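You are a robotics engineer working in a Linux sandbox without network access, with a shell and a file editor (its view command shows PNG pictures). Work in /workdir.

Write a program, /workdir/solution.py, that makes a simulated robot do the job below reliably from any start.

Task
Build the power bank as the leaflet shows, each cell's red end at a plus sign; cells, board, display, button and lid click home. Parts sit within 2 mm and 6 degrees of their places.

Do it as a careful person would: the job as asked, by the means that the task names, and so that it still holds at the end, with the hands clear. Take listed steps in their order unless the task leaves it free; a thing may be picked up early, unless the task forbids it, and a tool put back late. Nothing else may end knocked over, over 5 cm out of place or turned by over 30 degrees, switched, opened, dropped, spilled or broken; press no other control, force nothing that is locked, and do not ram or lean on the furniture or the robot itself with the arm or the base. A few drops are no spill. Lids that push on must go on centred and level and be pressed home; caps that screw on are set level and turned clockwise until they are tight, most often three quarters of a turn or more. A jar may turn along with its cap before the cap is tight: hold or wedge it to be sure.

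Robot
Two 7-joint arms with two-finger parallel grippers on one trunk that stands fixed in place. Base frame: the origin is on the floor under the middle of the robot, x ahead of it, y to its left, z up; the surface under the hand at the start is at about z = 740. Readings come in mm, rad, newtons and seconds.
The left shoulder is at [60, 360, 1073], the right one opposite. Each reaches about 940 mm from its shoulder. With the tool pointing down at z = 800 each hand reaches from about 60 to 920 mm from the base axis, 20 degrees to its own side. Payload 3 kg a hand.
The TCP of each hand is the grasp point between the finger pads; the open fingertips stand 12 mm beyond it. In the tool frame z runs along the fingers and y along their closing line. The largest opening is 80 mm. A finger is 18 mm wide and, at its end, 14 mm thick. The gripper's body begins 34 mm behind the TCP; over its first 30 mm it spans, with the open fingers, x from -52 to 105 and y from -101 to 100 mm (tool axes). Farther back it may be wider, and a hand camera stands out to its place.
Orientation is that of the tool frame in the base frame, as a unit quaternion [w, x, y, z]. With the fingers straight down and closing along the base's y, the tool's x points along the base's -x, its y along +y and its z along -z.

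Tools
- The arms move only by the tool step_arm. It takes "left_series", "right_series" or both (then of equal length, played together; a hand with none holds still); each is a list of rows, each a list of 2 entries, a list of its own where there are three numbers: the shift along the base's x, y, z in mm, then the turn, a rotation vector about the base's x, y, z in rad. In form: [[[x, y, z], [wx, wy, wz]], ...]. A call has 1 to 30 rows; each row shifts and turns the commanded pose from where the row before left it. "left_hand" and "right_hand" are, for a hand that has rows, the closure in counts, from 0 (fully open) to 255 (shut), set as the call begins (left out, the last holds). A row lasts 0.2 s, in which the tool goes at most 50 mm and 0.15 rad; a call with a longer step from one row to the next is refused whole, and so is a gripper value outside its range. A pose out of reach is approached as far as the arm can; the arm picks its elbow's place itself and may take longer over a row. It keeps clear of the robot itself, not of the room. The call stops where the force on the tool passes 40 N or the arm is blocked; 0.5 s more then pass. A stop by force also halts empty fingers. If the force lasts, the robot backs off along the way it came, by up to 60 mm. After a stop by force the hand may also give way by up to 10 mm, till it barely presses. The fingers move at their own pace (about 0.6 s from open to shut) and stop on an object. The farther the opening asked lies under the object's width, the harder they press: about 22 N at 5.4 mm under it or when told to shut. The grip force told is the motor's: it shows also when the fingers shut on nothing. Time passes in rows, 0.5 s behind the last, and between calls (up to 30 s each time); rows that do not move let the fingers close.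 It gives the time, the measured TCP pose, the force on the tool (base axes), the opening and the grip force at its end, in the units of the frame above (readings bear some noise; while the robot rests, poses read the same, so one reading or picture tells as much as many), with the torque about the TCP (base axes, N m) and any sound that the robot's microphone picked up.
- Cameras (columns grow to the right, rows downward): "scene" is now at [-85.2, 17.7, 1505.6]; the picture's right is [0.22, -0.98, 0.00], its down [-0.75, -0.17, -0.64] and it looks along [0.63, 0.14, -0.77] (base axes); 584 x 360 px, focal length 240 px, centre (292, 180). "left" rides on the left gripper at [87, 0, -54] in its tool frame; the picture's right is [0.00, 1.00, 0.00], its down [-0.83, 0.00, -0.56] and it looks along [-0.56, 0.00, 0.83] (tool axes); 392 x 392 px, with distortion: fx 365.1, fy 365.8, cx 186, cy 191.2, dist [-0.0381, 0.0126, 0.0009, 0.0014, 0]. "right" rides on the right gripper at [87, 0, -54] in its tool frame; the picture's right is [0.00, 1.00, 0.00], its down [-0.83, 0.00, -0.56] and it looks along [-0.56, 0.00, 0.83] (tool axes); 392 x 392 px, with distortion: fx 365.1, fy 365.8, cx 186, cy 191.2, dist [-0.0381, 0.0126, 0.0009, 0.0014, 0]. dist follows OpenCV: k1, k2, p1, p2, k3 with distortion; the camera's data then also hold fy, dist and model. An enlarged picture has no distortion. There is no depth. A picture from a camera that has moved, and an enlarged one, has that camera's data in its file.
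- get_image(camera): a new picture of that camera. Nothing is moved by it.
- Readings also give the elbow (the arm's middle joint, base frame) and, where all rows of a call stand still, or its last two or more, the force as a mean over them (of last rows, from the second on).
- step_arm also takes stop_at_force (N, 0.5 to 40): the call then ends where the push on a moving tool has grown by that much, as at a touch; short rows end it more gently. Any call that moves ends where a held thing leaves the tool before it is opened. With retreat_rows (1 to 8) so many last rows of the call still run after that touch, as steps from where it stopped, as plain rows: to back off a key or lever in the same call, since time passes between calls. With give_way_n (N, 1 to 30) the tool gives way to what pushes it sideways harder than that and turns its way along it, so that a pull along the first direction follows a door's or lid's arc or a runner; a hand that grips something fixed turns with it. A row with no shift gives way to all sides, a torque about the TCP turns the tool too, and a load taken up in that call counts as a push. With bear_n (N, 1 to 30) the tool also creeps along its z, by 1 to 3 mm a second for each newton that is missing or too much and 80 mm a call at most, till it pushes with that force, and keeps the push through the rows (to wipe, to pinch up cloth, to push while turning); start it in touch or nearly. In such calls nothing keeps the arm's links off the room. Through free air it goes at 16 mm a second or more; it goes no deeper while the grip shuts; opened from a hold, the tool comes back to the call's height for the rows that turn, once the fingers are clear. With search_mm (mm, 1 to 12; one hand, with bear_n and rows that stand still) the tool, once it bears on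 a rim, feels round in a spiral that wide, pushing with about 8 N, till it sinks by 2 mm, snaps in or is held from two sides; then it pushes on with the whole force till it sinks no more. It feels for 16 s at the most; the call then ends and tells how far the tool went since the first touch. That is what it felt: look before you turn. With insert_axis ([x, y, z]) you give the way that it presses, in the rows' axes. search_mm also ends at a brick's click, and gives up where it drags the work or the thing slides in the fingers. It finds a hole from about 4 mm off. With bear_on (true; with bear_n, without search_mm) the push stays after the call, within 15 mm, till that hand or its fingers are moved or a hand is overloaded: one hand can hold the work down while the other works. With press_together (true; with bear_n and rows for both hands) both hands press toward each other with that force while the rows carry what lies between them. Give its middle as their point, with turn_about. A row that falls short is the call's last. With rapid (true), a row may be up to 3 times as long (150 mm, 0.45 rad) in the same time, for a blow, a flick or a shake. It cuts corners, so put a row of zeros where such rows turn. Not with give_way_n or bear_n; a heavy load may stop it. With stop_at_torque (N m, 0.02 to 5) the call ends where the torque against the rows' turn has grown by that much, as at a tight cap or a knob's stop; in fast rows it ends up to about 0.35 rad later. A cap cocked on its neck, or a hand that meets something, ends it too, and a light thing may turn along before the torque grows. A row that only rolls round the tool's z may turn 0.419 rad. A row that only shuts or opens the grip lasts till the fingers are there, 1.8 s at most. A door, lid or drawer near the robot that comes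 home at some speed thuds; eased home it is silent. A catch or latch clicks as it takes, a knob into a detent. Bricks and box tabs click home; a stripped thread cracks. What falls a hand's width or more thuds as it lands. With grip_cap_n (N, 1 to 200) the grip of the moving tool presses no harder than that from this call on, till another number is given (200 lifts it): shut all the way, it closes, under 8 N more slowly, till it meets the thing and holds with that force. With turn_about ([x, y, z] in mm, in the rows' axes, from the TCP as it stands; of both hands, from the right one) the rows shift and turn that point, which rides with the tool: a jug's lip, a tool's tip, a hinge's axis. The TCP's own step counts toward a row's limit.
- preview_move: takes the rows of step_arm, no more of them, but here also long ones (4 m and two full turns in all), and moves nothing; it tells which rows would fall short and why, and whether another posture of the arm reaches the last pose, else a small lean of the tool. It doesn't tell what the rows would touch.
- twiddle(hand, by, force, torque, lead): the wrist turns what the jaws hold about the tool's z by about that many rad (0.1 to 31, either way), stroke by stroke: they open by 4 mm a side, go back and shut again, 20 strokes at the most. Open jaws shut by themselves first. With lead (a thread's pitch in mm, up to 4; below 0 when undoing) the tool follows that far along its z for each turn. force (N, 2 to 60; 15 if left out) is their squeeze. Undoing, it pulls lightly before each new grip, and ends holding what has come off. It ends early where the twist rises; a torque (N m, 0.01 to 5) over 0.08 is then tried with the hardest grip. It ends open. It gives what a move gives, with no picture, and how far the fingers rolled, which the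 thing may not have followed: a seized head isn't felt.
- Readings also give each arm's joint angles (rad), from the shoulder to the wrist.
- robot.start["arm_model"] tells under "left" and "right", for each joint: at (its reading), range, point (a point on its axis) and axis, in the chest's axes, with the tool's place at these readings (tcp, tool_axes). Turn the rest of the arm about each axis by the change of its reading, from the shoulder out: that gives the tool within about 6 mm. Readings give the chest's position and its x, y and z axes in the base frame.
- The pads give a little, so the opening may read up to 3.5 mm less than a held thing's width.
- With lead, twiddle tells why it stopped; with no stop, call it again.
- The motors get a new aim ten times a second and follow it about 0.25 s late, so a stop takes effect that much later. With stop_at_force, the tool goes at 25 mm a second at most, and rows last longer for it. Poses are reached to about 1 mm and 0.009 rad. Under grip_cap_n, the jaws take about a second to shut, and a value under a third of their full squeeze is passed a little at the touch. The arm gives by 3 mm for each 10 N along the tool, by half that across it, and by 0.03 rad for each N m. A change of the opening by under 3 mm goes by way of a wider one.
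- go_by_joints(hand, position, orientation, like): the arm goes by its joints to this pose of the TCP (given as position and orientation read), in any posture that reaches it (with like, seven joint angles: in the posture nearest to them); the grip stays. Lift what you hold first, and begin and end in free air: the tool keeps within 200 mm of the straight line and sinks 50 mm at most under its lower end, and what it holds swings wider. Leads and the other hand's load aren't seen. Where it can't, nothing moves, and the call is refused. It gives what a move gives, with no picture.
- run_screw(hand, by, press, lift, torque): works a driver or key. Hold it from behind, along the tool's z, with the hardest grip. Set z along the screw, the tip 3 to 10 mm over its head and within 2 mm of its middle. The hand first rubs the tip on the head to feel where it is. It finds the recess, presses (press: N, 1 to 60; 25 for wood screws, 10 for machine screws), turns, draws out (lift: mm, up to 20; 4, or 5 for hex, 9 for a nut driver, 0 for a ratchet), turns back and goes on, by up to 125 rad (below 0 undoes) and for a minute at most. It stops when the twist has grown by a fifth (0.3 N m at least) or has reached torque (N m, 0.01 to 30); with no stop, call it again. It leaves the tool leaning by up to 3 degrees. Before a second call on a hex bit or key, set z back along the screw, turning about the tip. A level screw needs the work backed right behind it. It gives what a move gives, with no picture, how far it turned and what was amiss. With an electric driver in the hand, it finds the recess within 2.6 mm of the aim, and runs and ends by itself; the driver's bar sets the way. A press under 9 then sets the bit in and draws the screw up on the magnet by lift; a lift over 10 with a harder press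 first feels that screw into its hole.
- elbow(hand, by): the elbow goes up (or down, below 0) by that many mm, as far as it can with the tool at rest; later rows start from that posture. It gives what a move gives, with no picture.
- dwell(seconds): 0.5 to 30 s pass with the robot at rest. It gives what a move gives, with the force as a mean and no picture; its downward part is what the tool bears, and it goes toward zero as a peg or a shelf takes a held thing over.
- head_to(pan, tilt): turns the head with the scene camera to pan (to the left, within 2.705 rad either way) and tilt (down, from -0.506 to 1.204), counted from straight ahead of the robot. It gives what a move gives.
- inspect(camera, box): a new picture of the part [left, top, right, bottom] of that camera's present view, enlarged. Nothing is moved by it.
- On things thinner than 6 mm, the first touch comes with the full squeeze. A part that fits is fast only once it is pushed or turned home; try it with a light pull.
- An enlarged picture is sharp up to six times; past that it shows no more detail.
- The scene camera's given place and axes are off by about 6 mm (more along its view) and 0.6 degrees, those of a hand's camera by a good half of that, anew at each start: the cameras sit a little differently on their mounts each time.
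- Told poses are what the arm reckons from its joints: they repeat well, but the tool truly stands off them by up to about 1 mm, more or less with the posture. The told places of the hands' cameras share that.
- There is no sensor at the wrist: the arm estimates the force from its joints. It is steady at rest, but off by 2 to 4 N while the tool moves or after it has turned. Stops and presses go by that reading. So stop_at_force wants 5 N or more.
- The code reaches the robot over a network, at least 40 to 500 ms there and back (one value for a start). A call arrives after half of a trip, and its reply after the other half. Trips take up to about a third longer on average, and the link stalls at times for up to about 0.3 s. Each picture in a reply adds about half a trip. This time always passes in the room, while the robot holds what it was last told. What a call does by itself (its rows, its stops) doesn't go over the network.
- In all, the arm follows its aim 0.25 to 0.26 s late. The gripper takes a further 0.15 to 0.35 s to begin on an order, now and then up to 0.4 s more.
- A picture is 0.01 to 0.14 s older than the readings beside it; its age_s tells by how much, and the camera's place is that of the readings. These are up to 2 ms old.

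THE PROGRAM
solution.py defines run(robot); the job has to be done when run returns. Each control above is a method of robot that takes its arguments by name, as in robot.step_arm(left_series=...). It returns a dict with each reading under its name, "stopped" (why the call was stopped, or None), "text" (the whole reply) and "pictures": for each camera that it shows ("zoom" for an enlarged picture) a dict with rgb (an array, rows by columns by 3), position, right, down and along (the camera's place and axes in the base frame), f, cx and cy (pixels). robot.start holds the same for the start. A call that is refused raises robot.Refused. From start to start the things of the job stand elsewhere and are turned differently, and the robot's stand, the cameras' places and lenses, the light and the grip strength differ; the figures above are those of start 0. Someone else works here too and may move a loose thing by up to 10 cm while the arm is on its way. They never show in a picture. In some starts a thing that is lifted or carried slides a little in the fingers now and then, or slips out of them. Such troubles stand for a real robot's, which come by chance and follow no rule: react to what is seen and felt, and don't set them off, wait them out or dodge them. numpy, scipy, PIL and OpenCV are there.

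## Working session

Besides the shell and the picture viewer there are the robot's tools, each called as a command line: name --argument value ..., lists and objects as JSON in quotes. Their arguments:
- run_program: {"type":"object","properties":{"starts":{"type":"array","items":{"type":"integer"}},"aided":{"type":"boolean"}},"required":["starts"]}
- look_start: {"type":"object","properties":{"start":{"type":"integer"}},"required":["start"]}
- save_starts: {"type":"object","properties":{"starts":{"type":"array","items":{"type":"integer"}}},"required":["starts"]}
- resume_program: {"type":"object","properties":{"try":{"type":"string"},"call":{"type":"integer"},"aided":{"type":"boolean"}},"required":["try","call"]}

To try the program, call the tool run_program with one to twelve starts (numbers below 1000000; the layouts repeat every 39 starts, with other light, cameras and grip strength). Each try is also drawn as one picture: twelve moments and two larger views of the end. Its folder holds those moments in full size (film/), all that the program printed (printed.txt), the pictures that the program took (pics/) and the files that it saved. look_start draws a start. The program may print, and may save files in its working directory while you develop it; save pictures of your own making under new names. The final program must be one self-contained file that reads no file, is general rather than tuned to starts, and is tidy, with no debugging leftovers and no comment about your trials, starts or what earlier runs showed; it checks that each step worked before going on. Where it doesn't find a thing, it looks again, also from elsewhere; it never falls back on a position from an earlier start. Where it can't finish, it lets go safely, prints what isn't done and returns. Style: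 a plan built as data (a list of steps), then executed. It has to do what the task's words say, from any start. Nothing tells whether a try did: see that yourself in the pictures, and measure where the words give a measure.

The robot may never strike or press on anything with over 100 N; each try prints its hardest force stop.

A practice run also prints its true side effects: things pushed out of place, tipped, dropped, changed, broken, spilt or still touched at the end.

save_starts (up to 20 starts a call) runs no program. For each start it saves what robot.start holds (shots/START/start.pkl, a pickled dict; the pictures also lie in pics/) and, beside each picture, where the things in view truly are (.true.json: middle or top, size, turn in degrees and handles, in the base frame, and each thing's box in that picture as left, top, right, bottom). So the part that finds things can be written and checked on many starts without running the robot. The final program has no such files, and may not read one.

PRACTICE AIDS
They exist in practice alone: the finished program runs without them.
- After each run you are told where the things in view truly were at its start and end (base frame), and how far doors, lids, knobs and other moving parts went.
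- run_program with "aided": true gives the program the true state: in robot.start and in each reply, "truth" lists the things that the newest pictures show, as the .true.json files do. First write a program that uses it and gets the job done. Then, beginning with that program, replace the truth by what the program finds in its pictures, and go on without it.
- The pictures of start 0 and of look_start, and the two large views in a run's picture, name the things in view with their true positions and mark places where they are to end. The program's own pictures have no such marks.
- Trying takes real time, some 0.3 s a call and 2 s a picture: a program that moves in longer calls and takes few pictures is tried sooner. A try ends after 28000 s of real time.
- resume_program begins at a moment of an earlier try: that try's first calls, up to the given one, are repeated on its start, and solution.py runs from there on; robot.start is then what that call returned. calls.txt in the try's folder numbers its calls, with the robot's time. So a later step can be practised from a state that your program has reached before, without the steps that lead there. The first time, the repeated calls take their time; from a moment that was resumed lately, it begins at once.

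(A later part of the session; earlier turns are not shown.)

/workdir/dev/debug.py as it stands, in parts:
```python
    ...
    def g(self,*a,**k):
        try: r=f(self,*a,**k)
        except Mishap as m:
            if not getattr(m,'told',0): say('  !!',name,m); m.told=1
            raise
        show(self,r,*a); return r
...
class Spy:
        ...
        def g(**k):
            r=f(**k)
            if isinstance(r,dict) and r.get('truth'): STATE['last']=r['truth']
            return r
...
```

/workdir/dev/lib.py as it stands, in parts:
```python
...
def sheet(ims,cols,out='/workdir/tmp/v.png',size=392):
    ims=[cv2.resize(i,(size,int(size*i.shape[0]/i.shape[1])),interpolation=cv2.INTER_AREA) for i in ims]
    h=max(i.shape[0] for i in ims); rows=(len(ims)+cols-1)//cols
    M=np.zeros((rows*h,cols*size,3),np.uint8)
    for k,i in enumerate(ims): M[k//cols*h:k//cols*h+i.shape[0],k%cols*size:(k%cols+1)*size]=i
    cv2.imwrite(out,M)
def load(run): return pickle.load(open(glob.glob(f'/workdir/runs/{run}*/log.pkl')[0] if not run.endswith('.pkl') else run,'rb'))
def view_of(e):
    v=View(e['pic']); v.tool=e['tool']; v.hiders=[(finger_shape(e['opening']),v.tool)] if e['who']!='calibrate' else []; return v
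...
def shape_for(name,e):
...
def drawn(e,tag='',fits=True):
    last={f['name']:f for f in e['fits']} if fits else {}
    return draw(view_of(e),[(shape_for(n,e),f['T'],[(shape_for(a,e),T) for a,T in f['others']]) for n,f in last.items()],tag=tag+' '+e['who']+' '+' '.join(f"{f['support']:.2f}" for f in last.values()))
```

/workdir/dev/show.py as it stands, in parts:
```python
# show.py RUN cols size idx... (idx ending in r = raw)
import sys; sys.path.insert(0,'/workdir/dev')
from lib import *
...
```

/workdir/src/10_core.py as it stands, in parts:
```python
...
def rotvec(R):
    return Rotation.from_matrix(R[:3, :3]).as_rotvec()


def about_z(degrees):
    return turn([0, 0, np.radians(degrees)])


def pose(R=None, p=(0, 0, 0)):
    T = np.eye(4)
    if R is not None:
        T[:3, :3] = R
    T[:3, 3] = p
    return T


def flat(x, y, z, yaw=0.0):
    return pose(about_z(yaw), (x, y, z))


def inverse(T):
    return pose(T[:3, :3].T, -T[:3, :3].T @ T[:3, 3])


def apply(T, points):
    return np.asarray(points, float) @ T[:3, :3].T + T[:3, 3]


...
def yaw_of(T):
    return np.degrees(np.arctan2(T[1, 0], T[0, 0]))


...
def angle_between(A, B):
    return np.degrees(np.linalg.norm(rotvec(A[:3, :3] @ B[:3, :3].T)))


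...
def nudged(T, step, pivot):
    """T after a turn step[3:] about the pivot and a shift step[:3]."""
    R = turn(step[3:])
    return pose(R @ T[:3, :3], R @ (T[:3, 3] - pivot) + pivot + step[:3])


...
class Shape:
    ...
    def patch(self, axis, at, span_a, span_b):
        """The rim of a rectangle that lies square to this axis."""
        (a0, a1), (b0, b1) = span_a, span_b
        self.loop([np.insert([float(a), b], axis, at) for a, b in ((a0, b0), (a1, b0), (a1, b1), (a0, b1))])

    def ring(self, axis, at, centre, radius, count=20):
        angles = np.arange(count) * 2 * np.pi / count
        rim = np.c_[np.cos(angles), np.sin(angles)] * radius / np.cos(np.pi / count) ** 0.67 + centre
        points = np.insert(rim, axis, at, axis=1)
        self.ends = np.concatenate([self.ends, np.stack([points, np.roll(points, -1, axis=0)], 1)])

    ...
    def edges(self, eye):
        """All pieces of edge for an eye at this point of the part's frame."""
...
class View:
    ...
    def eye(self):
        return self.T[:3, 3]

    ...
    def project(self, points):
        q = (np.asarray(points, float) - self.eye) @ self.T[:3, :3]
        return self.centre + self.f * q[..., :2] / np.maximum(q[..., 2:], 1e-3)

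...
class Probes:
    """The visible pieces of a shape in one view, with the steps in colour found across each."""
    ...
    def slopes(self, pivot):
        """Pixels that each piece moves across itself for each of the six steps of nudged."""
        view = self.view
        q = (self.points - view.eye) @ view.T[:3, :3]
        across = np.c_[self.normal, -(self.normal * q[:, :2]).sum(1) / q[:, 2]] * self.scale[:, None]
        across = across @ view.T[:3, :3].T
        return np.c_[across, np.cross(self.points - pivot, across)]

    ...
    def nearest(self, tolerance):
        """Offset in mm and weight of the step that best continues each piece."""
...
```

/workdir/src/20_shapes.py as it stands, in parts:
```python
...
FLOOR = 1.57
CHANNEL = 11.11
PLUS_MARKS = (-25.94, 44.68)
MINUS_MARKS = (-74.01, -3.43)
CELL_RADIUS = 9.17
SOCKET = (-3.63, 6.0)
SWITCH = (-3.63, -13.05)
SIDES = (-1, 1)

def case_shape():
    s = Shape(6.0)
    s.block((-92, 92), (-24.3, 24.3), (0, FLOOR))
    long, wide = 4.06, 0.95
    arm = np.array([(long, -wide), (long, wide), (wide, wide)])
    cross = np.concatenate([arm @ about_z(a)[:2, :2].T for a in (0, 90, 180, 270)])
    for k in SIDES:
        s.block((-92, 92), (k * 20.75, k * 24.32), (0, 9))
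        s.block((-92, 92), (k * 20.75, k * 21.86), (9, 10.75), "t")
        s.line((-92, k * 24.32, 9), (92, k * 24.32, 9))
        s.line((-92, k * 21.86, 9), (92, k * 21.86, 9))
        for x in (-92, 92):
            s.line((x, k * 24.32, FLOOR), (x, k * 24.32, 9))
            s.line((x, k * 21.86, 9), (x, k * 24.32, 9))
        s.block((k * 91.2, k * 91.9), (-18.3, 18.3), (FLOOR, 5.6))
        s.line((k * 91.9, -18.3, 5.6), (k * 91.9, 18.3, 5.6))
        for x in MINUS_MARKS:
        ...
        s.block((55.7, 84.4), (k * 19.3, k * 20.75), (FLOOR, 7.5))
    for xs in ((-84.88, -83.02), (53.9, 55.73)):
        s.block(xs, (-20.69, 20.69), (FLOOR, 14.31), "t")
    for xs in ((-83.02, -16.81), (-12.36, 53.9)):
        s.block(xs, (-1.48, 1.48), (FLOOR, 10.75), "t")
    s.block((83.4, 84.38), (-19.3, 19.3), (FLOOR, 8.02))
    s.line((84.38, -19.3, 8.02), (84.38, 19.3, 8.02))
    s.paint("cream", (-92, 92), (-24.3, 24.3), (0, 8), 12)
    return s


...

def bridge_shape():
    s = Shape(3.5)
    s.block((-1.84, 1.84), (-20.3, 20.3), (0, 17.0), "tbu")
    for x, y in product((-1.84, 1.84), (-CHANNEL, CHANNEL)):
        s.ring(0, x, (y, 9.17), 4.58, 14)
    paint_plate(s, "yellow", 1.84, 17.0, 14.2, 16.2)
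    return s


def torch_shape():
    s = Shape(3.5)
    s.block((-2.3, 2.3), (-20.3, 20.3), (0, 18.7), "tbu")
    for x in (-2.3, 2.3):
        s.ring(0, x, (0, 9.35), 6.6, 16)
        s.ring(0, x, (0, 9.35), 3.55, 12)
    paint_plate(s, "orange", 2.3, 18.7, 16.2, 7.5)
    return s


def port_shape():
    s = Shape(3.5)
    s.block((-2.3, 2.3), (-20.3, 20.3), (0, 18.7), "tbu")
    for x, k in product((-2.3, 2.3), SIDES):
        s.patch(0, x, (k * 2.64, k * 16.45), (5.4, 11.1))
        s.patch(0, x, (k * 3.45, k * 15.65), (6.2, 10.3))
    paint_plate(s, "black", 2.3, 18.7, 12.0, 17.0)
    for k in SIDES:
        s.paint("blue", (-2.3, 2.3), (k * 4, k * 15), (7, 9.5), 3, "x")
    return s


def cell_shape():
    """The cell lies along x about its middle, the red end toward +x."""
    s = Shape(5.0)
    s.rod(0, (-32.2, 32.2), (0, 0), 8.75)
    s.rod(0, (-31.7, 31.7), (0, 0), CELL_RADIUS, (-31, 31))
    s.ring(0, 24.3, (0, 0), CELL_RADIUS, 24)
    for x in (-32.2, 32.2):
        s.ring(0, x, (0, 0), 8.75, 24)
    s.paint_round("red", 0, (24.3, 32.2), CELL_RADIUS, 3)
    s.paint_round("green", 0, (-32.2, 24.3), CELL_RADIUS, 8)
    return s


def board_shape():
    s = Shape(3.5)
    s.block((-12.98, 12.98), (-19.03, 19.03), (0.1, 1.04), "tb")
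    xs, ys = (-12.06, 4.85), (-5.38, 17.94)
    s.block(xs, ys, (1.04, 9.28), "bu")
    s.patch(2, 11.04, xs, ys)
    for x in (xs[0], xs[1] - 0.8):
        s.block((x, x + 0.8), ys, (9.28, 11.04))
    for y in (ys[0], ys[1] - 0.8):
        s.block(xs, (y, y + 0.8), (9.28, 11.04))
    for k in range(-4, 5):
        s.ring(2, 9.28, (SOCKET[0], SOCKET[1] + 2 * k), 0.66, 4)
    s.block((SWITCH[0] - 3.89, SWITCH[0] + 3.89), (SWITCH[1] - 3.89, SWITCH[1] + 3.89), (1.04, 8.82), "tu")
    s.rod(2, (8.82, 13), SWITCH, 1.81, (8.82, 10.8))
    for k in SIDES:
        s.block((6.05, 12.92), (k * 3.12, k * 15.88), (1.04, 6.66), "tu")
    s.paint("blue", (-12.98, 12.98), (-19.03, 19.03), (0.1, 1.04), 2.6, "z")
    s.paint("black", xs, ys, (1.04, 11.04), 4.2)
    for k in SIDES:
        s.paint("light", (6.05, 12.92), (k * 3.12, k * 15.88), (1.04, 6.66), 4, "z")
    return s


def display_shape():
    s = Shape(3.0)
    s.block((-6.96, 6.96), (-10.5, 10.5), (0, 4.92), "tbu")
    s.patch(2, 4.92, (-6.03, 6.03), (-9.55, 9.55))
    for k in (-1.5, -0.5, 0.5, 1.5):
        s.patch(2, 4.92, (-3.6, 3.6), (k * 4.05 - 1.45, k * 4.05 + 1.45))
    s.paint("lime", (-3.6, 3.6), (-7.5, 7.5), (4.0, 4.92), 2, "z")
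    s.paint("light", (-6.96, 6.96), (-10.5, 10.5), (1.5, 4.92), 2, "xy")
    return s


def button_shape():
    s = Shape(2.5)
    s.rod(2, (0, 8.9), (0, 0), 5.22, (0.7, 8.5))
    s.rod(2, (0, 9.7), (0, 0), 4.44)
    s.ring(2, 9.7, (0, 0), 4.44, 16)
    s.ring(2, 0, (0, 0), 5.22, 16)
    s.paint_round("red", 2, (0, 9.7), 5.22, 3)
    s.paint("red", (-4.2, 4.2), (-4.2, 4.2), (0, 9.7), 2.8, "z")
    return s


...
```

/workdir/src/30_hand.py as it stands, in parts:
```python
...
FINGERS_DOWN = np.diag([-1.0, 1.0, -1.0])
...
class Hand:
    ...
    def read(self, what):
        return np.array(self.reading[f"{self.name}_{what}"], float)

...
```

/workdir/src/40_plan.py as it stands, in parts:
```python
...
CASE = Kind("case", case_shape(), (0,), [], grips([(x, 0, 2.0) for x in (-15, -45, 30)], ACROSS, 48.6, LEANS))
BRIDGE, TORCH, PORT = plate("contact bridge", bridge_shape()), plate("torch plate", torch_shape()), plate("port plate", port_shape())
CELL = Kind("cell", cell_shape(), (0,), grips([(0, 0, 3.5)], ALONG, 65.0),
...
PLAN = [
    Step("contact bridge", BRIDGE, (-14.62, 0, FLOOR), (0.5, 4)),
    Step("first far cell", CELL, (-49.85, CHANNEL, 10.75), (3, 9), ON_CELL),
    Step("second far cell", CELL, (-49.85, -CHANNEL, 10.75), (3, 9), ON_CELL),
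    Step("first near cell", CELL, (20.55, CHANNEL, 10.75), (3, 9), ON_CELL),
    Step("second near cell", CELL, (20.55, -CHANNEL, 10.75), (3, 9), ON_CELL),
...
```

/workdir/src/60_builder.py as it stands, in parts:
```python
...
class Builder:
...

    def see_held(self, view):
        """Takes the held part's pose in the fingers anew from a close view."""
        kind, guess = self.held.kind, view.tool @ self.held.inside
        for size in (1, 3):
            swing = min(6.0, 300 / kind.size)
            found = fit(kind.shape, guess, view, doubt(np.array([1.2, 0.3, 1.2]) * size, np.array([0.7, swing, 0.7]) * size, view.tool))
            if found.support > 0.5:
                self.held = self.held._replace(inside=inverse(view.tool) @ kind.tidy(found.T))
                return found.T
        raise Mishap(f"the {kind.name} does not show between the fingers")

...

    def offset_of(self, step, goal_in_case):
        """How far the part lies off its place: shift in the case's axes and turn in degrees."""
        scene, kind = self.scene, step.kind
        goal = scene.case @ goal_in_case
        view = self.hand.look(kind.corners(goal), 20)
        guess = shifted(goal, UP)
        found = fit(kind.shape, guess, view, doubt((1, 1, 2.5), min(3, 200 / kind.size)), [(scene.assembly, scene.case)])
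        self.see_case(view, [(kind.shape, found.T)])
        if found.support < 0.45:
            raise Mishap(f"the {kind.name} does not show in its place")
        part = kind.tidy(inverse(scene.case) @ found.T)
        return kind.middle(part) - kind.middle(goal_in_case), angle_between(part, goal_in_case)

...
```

```bash
cd /workdir && F() { grep -v "fit#\|confirm\|survey\|calib" $1 | sed 's/stopped in row.*$/STOP/' | cut -c1-130; }; F runs/015_start26/trace.txt | sed -n '/= charging/,$p' | grep -v "play.*()$"; echo; F runs/015_start19/trace.txt | sed -n '/= charging/,/= display/p' | grep -v "play.*()$" | head -40
```

```text
===== charging board t=298
  picked charging board left cost 0.10 w 33.80 twist 28.50
  inhand [0.11 -0.04 0.33 0.57 -0.13 -0.14]
  aligned [0.18 -0.33 21.74 -0.64 -0.22 0.09]
  release at 1.00
  lowered [0.36 -0.26 0.14 -0.64 -0.22 0.09]
  offset ([-0.29 -0.21 1.71] 1.03) clicks 0
      play t=336 [619.4 78.95 769.6] aim [619.4 78.95 769.6] F [-1.00 0.70 0.60] w 0.00 STOP
  pressed (0.48) clicks 1
  offset ([-0.56 0.19 0.74] 0.28) clicks 1
===== display t=339
  picked display right cost 0.04 w 19.80 twist 11.01
  inhand [-0.20 0.09 1.15 0.68 -1.55 0.18]
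  aligned [-0.11 0.04 13.23 -0.16 -0.03 -0.18]
  release at None
  lowered [-0.12 -0.47 0.16 -0.04 -0.08 -0.29]
===== display t=379
  picked display right cost 0.03 w 19.80 twist 11.34
  inhand [0.02 -0.00 0.53 -0.18 -0.48 -0.16]
  aligned [-0.30 -0.08 13.12 0.03 -0.05 0.09]
  release at 3.25
  lowered [0.27 0.13 0.07 0.03 -0.05 0.09]
  offset ([0.74 0.09 1.06] 0.76) clicks 0
      play t=417 [622.0 77.03 772.8] aim [622.0 77.03 772.8] F [-0.40 -0.30 1.90] w 0.00 STOP
  pressed (0.66) clicks 1
  offset ([0.13 -0.07 -0.06] 0.77) clicks 1
===== button t=420
  picked button left cost 0.00 w 9.20 twist 2.95
  inhand [0.30 0.48 0.80 0.19 0.04 0.13]
  aligned [0.46 -0.18 12.49 -0.05 -0.09 -0.18]
  release at 1.75
  lowered [0.31 -0.42 0.64 -0.05 -0.09 -0.18]
  offset ([0.76 -0.68 1.11] 1.12) clicks 0
      play t=462 [624.5 59.29 776.9] aim [624.5 59.29 776.9] F [0.80 -0.70 2.10] w 0.00 STOP
  pressed (1.12) clicks 1
  offset ([0.10 -0.21 -0.57] 0.17) clicks 1
===== torch plate t=465
  picked torch plate right cost 0.04 w 39.80 twist 16.14
  inhand [-0.25 0.14 0.68 0.39 2.63 0.09]
  aligned [0.58 0.21 26.58 -0.31 0.00 -0.06]
  release at 4.25
  lowered [0.43 0.20 0.33 -0.31 0.00 -0.06]
  offset ([0.10 -0.03 -0.79] 0.50) clicks 0
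===== port plate t=501
  picked port plate right cost 0.04 w 39.80 twist 12.70
  inhand [-0.74 0.05 0.91 0.14 3.09 0.12]
  inhand [-0.69 0.07 1.01 0.16 3.38 0.07]
  aligned [0.55 -0.03 26.32 -0.26 -0.09 0.10]
  release at 1.00
  lowered [-0.21 0.02 0.02 -0.26 -0.09 0.10]
  offset ([0.37 -0.27 -0.54] 2.54) clicks 0
===== lid t=535
===== lid t=538

===== charging board t=282
  picked charging board right cost 0.01 w 33.80 twist -28.01
  inhand [1.05 -0.10 0.22 0.23 -1.17 -0.02]
  aligned [-0.64 0.46 22.00 0.16 0.37 -0.01]
  release at 0.75
      play t=315 [438.4 23.29 767.1] aim [438.4 23.29 767.1] F [-0.50 -2.10 -0.40] w 33.80 STOP
  lowered [-0.42 0.16 2.35 0.16 0.37 -0.01]
  inhand [0.87 -0.10 0.32 0.20 -1.05 0.01]
  aligned [-0.14 -0.04 22.52 0.12 0.00 0.00]
  release at 0.75
      play t=325 [438.4 23.27 767.1] aim [438.4 23.27 767.1] F [0.80 -2.60 1.90] w 33.80 STOP
  lowered [-0.15 0.20 2.37 0.12 0.00 0.00]
  inhand [0.87 -0.11 0.34 0.25 -1.02 0.04]
  aligned [-0.26 0.09 22.68 0.02 0.03 0.03]
  release at 0.75
  lowered [0.18 -0.09 2.14 -0.14 0.04 -0.13]
  inhand [0.87 -0.10 0.35 0.24 -1.05 0.03]
  aligned [-0.32 -0.18 22.04 -0.15 -0.15 0.03]
  release at 0.75
  lowered [0.31 -0.48 2.09 -0.31 -0.14 -0.13]
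  lowered [0.24 0.06 0.17 -0.22 -0.37 -0.03]
===== charging board t=361
  picked charging board right cost 0.01 w 33.80 twist -28.03
  inhand [0.02 -0.10 0.29 0.05 -0.30 -0.17]
  aligned [-0.18 -0.59 21.92 -0.22 -0.39 0.23]
  release at 0.75
  lowered [0.21 -0.31 0.34 -0.28 0.02 0.23]
  offset ([-0.02 -0.36 1.42] 1.86) clicks 0
      play t=396 [432.1 23.40 769.2] aim [432.1 23.40 769.2] F [0.10 -1.90 3.70] w 0.00 STOP
  pressed (0.07) clicks 1
  offset ([-0.40 0.10 0.69] 0.17) clicks 1
===== display t=398
```

```bash
cd /workdir && cat > dev/refine.py <<'E'
# refine.py name runglob : treats float literals of a shape function as parameters
import sys,re; sys.path.insert(0,'/workdir/dev')
from lib import *
import lib
name=sys.argv[1]; fn={'contact bridge':'bridge','torch plate':'torch','port plate':'port','charging board':'board'}.get(name,name)+'_shape'
text=open(sys.argv[3] if len(sys.argv)>3 else '/workdir/src/20_shapes.py').read(); a=text.index('def '+fn); code=text[a:text.index('    return s',a)+13]
code='\n'.join(l for l in code.split('\n') if 'paint' not in l or True)
for k,v in (('CHANNEL',CHANNEL),('CELL_RADIUS',CELL_RADIUS),('FLOOR',FLOOR),('SOCKET[0]',SOCKET[0]),('SOCKET[1]',SOCKET[1]),('SWITCH[0]',SWITCH[0]),('SWITCH[1]',SWITCH[1]),('SWITCH',SWITCH),('PLUS_MARKS',PLUS_MARKS),('MINUS_MARKS',MINUS_MARKS)): code=code.replace(k,f'({v})')
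head,l1,body=code.split('\n',2) if '"""' not in code else (lambda p:(p[0],p[2],p[3]))(code.split('\n',3))
body=re.sub(r'(s\.paint\w*|paint_plate)\(.*\)','pass',body)
lits=sorted(set(re.findall(r'\d+\.\d+',body)),key=float); th0=np.array([float(l) for l in lits])
body=re.sub(r'\d+\.\d+',lambda m:f'TH[{lits.index(m.group())}]',body)
exec('def make(TH):\n'+l1+'\n'+body,lib.__dict__); make=lib.make
REST={'contact bridge':744,'torch plate':744,'port plate':744,'display':751,'button':751}
obs=[]
for p in sorted(glob.glob(f'/workdir/runs/{sys.argv[2]}/log.pkl')):
    for e in pickle.load(open(p,'rb')):
        fs=[f for f in e['fits'] if f['name']==name]
        if not fs or fs[-1]['support']<.58: continue
        f=fs[-1]; v=view_of(e); T=f['T']; sig=np.array([5,5,5,9,9,9.]); T0=T.copy(); z=T[2,3]
        if f['who'] in('pick','confirm'):
            rest=REST.get(name,740+9.1*(name=='cell'))
            if abs(z-rest)<(3.5 if name in REST else 2) and angle_between(T,flat(0,0,0,yaw_of(T)))<3: T0=flat(T[0,3],T[1,3],rest,yaw_of(T)); sig[2:5]=(.5 if f['who']=='pick' else .9,.4,.4)
        elif f['who']=='see_held':
            R=e['tool'][:3,:3]@FINGERS_DOWN; rel=R.T@T[:3,:3]; T0=pose(R@about_z(yaw_of(rel)),T[:3,3]); sig[3:5]=.8
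        elif name=='case': T0=flat(T[0,3],T[1,3],740,yaw_of(T)); sig[2:5]=(.4,.3,.3)
        elif f['who']=='offset_of':
            cs=[g for g in e['fits'] if g['name']=='case']; st=PLAN[e['seated']]
            if cs and (not st.presses or abs(z-cs[-1]['T'][2,3]-st.home[2])<1.2 and name=='cell'): T0=flat(T[0,3],T[1,3],cs[-1]['T'][2,3]+st.home[2],yaw_of(T)); sig[2]=.3
        sig[3:]=np.radians(sig[3:]); oth=[(shape_for(a,e),P) for a,P in f['others']]
        if name=='case': oth+=[(st.kind.shape,T@pose(p=st.home)) for st in PLAN[:e['seated']]]
        obs.append(dict(v=v,T=T,T0=T0,sig=sig,oth=oth,who=f['who']))
obs=obs[::max(1,len(obs)//70)]
th=th0.copy(); n=len(th)
for it in range(5):
    S=make(th); Sd=[make(th+.002*np.eye(n)[k]) for k in range(n)]; H=np.eye(n)/.6**2; g=(th0-th)/.6**2; store=[]; sq=0; sw=0
    for o in obs:
        v,T=o['v'],o['T']; pr=Probes(v,S,T,o['oth']); eye=apply(inverse(T),v.eye); mid=apply(T,S.edges(eye).mean(1))
        idx=np.linalg.norm(pr.points[:,None]-mid[None],axis=2).argmin(1); J=np.zeros((len(idx),n))
        for k in range(n):
            E=Sd[k].edges(eye)
            if len(E)==len(mid): J[:,k]=((v.project(apply(T,E.mean(1)))-v.project(mid))[idx]*pr.normal).sum(1)/pr.scale/.002
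        r,w=pr.nearest(.3 if it<2 else .2); P=pr.slopes(T[:3,3])/pr.scale[:,None]; sq+=(w*r*r).sum(); sw+=w.sum(); w=w/.2**2
        e0=np.r_[o['T0'][:3,3]-T[:3,3],rotvec(o['T0'][:3,:3]@T[:3,:3].T)]
        A=P.T*w@P+np.diag(o['sig']**-2.); B=P.T*w@J; b=P.T*w@r+e0/o['sig']**2; Ai=np.linalg.inv(A)
        H+=J.T*w@J-B.T@Ai@B; g+=J.T*w@r-B.T@Ai@b; store.append((Ai,B,b)); o['e0']=e0
    d=np.linalg.solve(H,g); th+=d
    for o,(Ai,B,b) in zip(obs,store): o['T']=nudged(o['T'],Ai@(b-B@d),o['T'][:3,3])
    if it in(0,4): print(name,len(obs),'rms',round(np.sqrt(sq/sw),3),'w',round(sw),{w:np.round(np.mean([(-o['e0'][2],np.degrees(np.linalg.norm(o['e0'][3:5]))) for o in obs if o['who']==w],0),2).tolist() for w in set(o['who'] for o in obs)})
sd=np.sqrt(np.diag(np.linalg.inv(H)))
print('  '+', '.join(f'{l}->{t:.2f}({s:.2f})' for l,t,s in zip(lits,th,sd) if s<.4))
E
python3 - <<'E'
s=open('/workdir/src/20_shapes.py').read()
s=s.replace('for x, y in product((-1.84, 1.84), (-CHANNEL, CHANNEL))','for x, y in product((-1.85, 1.85), (-CHANNEL, CHANNEL))').replace('    for x in (-2.3, 2.3):\n        s.ring(0, x, (0, 9.35), 6.6, 16)\n        s.ring(0, x, (0, 9.35), 3.55, 12)','    for k in SIDES:\n        s.ring(0, k * 2.31, (0, 9.35), 6.6, 16)\n        s.ring(0, k * 2.32, (0, 9.35), 3.55, 12)').replace('''    for x, k in product((-2.3, 2.3), SIDES):
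        s.patch(0, x, (k * 2.64, k * 16.45), (5.4, 11.1))
        s.patch(0, x, (k * 3.45''','''    for j, k in product(SIDES, SIDES):
        s.patch(0, j * 2.31, (k * 2.64, k * 16.45), (5.4, 11.1))
        s.patch(0, j * 2.32, (k * 3.45''')
open('/workdir/src/20_shapes.py','w').write(s)
E
for n in "contact bridge" "torch plate" "port plate" cell "charging board" display button case; do python3 dev/refine.py "$n" "01[45]*" & done; wait
```

```text
button 5 rms 0.075 w 114 {'pick': [-1.11, 0.47], 'confirm': [-1.01, 0.6], 'see_held': [0.0, 0.19], 'offset_of': [0.0, 0.0]}
button 5 rms 0.06 w 111 {'pick': [-0.12, 0.1], 'confirm': [0.11, 0.05], 'see_held': [0.4, 0.08], 'offset_of': [0.97, 0.07]}
  4.44->4.42(0.04), 5.22->5.17(0.05), 9.7->9.71(0.13)
torch plate 4 rms 0.093 w 246 {'confirm': [-1.91, 0.59], 'offset_of': [-0.37, 0.28], 'see_held': [0.0, 2.66], 'pick': [-0.8, 0.32]}
torch plate 4 rms 0.067 w 246 {'confirm': [-0.35, 0.06], 'offset_of': [0.05, 0.45], 'see_held': [0.32, 0.37], 'pick': [-0.07, 0.33]}
  2.3->2.29(0.03), 2.31->2.43(0.07), 2.32->2.46(0.07), 3.55->3.61(0.04), 6.6->6.58(0.04), 9.35->8.84(0.12), 18.7->18.06(0.12), 20.3->20.29(0.06)
port plate 5 rms 0.098 w 371 {'confirm': [-2.28, 2.46], 'see_held': [0.0, 3.24], 'pick': [-0.93, 0.2], 'offset_of': [-0.95, 2.24]}
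port plate 5 rms 0.068 w 371 {'confirm': [0.03, 0.87], 'see_held': [0.33, 0.72], 'pick': [-0.06, 0.38], 'offset_of': [-0.06, 2.54]}
  2.3->2.30(0.03), 2.31->2.37(0.07), 2.32->2.36(0.07), 2.64->2.62(0.06), 3.45->3.48(0.06), 5.4->4.81(0.11), 6.2->5.68(0.11), 10.3->9.84(0.12), 11.1->10.40(0.12), 15.65->15.62(0.08), 16.45->16.47(0.08), 18.7->18.03(0.11), 20.3->20.24(0.06)
display 20 rms 0.083 w 1480 {'see_held': [0.0, 1.26], 'offset_of': [0.0, 0.0], 'confirm': [-0.13, 0.95], 'pick': [-0.23, 0.82]}
display 20 rms 0.068 w 1434 {'see_held': [0.57, 0.74], 'offset_of': [0.24, 0.13], 'confirm': [0.03, 0.18], 'pick': [-0.03, 0.3]}
  0.5->0.50(0.07), 1.45->1.41(0.01), 1.5->1.49(0.21), 3.6->3.61(0.02), 4.92->5.00(0.04), 6.03->6.02(0.02), 6.96->6.89(0.02), 9.55->9.54(0.03), 10.5->10.45(0.02)
contact bridge 35 rms 0.097 w 1995 {'see_held': [0.0, 4.3], 'offset_of': [-0.73, 0.99], 'confirm': [-1.24, 0.75], 'pick': [-1.2, 0.71]}
contact bridge 35 rms 0.072 w 2023 {'see_held': [0.35, 0.49], 'offset_of': [0.04, 0.84], 'confirm': [0.73, 0.64], 'pick': [-0.22, 0.25]}
  1.84->1.81(0.01), 1.85->1.86(0.02), 4.58->4.60(0.01), 9.17->8.27(0.04), 11.11->11.17(0.02), 17.0->16.15(0.04), 20.3->20.26(0.03)
charging board 21 rms 0.108 w 2296 {'pick': [0.22, 0.28], 'confirm': [-0.12, 0.18], 'offset_of': [0.0, 0.0], 'see_held': [0.0, 0.77]}
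charging board 21 rms 0.088 w 2202 {'pick': [0.15, 0.18], 'confirm': [-0.07, 0.31], 'offset_of': [-0.17, 0.35], 'see_held': [-0.14, 0.71]}
  0.1->0.24(0.21), 0.66->0.69(0.01), 1.04->1.00(0.21), 1.81->1.77(0.03), 3.12->3.12(0.03), 3.63->3.56(0.08), 3.89->3.90(0.02), 4.85->4.78(0.08), 5.38->5.57(0.03), 6.0->6.02(0.03), 6.05->5.93(0.09), 6.66->6.72(0.21), 8.82->8.90(0.20), 9.28->9.35(0.20), 11.04->11.16(0.20), 12.06->11.99(0.08), 12.92->12.98(0.09), 12.98->12.97(0.07), 13.05->13.05(0.03), 15.88->15.90(0.04), 17.94->17.89(0.05), 19.03->19.05(0.04)
cell 136 rms 0.103 w 7096 {'confirm': [-0.26, 0.51], 'pick': [-0.57, 0.27], 'see_held': [0.0, 0.37], 'offset_of': [-0.35, 0.28]}
cell 136 rms 0.089 w 6714 {'confirm': [0.36, 0.27], 'pick': [0.04, 0.12], 'see_held': [0.29, 0.37], 'offset_of': [0.3, 0.33]}
  8.75->8.73(0.01), 9.17->9.19(0.01), 24.3->24.12(0.02), 32.2->31.97(0.02)
case 100 rms 0.12 w 12711 {'confirm': [0.13, 0.3], 'see_case': [0.31, 0.27]}
case 100 rms 0.11 w 12412 {'confirm': [0.0, 0.29], 'see_case': [0.05, 0.2]}
  0.95->0.93(0.01), 1.48->1.51(0.01), 1.57->1.56(0.02), 2.56->2.56(0.01), 3.43->3.36(0.03), 4.06->4.03(0.01), 5.58->5.59(0.02), 5.6->5.73(0.04), 8.02->8.16(0.04), 10.75->10.90(0.01), 11.11->11.12(0.01), 12.36->12.37(0.05), 14.31->14.38(0.02), 16.81->16.82(0.05), 20.69->20.57(0.02), 20.75->20.67(0.01), 21.86->21.98(0.01), 24.32->24.37(0.01), 25.94->25.87(0.02), 44.68->44.74(0.02), 53.9->53.81(0.02), 55.73->55.77(0.02), 74.01->74.02(0.03), 83.02->83.02(0.03), 84.38->84.51(0.03), 84.88->84.97(0.02), 91.9->92.02(0.02)
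```

```bash
cd /workdir && python3 - <<'E'
s=open('src/20_shapes.py').read()
def sub(fn,pairs):
    global s
    a=s.index('def '+fn); b=s.index('    return s',a); t=s[a:b]
    import re
    t=re.sub(r'\d+\.\d+',lambda m:pairs.get(m.group(),m.group()),t); s=s[:a]+t+s[b:]
sub('bridge_shape',{'1.84':'1.81','1.85':'1.86','4.58':'4.6','9.17':'8.27','17.0':'16.15','20.3':'20.26','14.2':'13.2'})
sub('torch_shape',{'2.31':'2.4','2.32':'2.45','3.55':'3.6','9.35':'8.85','18.7':'18.05','20.3':'20.26','16.2':'15.6'})
sub('port_shape',{'2.31':'2.37','2.32':'2.38','5.4':'4.82','6.2':'5.69','10.3':'9.85','11.1':'10.41','18.7':'18.05','20.3':'20.26','12.0':'11.0'})
s=s.replace('(7, 9.5), 3, "x")','(6.5, 9.0), 3, "x")')
sub('display_shape',{'1.45':'1.41','4.92':'5.0','6.96':'6.9','10.5':'10.45'})
sub('button_shape',{'5.22':'5.18','4.44':'4.42'})
sub('cell_shape',{'32.2':'31.97','24.3':'24.12','8.75':'8.73','31.7':'31.5'})
sub('board_shape',{'5.38':'5.57','4.85':'4.78','12.06':'11.99','6.05':'5.93','12.92':'12.97','12.98':'12.97','17.94':'17.89','11.04':'11.1','9.28':'9.3','1.04':'1.0','8.82':'8.85','6.66':'6.68','0.66':'0.69'})
sub('case_shape',{'10.75':'10.9','21.86':'21.98','20.75':'20.67','20.69':'20.57','24.32':'24.37','14.31':'14.38','53.9':'53.81','55.73':'55.77','84.38':'84.51','84.88':'84.97','91.9':'92.0','8.02':'8.16','5.6':'5.73','1.48':'1.51','4.06':'4.03','0.95':'0.93'})
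s=s.replace('CELL_RADIUS = 9.17','CELL_RADIUS = 9.19').replace('SOCKET = (-3.63, 6.0)','SOCKET = (-3.6, 6.1)').replace('SWITCH = (-3.63, -13.05)','SWITCH = (-3.6, -13.05)').replace('(-25.94, 44.68)','(-25.87, 44.74)').replace('(-74.01, -3.43)','(-74.02, -3.36)')
open('src/20_shapes.py','w').write(s)
E
python3 - <<'E'
import sys; sys.path.insert(0,'/workdir/dev')
from lib import *
L=load('015_start26'); idx=[i for i,e in enumerate(L) if e['seated']>=5 and e['who'] in('align','offset_of')]; print([(i,L[i]['who'][:2],L[i]['seated']) for i in idx])
pick=[idx[0]]+[i for i in idx if L[i]['seated']==6][-3:-1]+[i for i in idx if L[i]['seated']==8]+[idx[-1]]
sheet([drawn(L[i],str(i),False) for i in pick[:6]],3,size=520)
E
```

```text
[(53, 'al', 5), (54, 'of', 5), (55, 'of', 5), (59, 'al', 6), (63, 'al', 6), (64, 'of', 6), (65, 'of', 6), (69, 'al', 7), (70, 'of', 7), (71, 'of', 7), (75, 'al', 8), (76, 'of', 8), (80, 'al', 9), (81, 'al', 9), (82, 'of', 9)]
```

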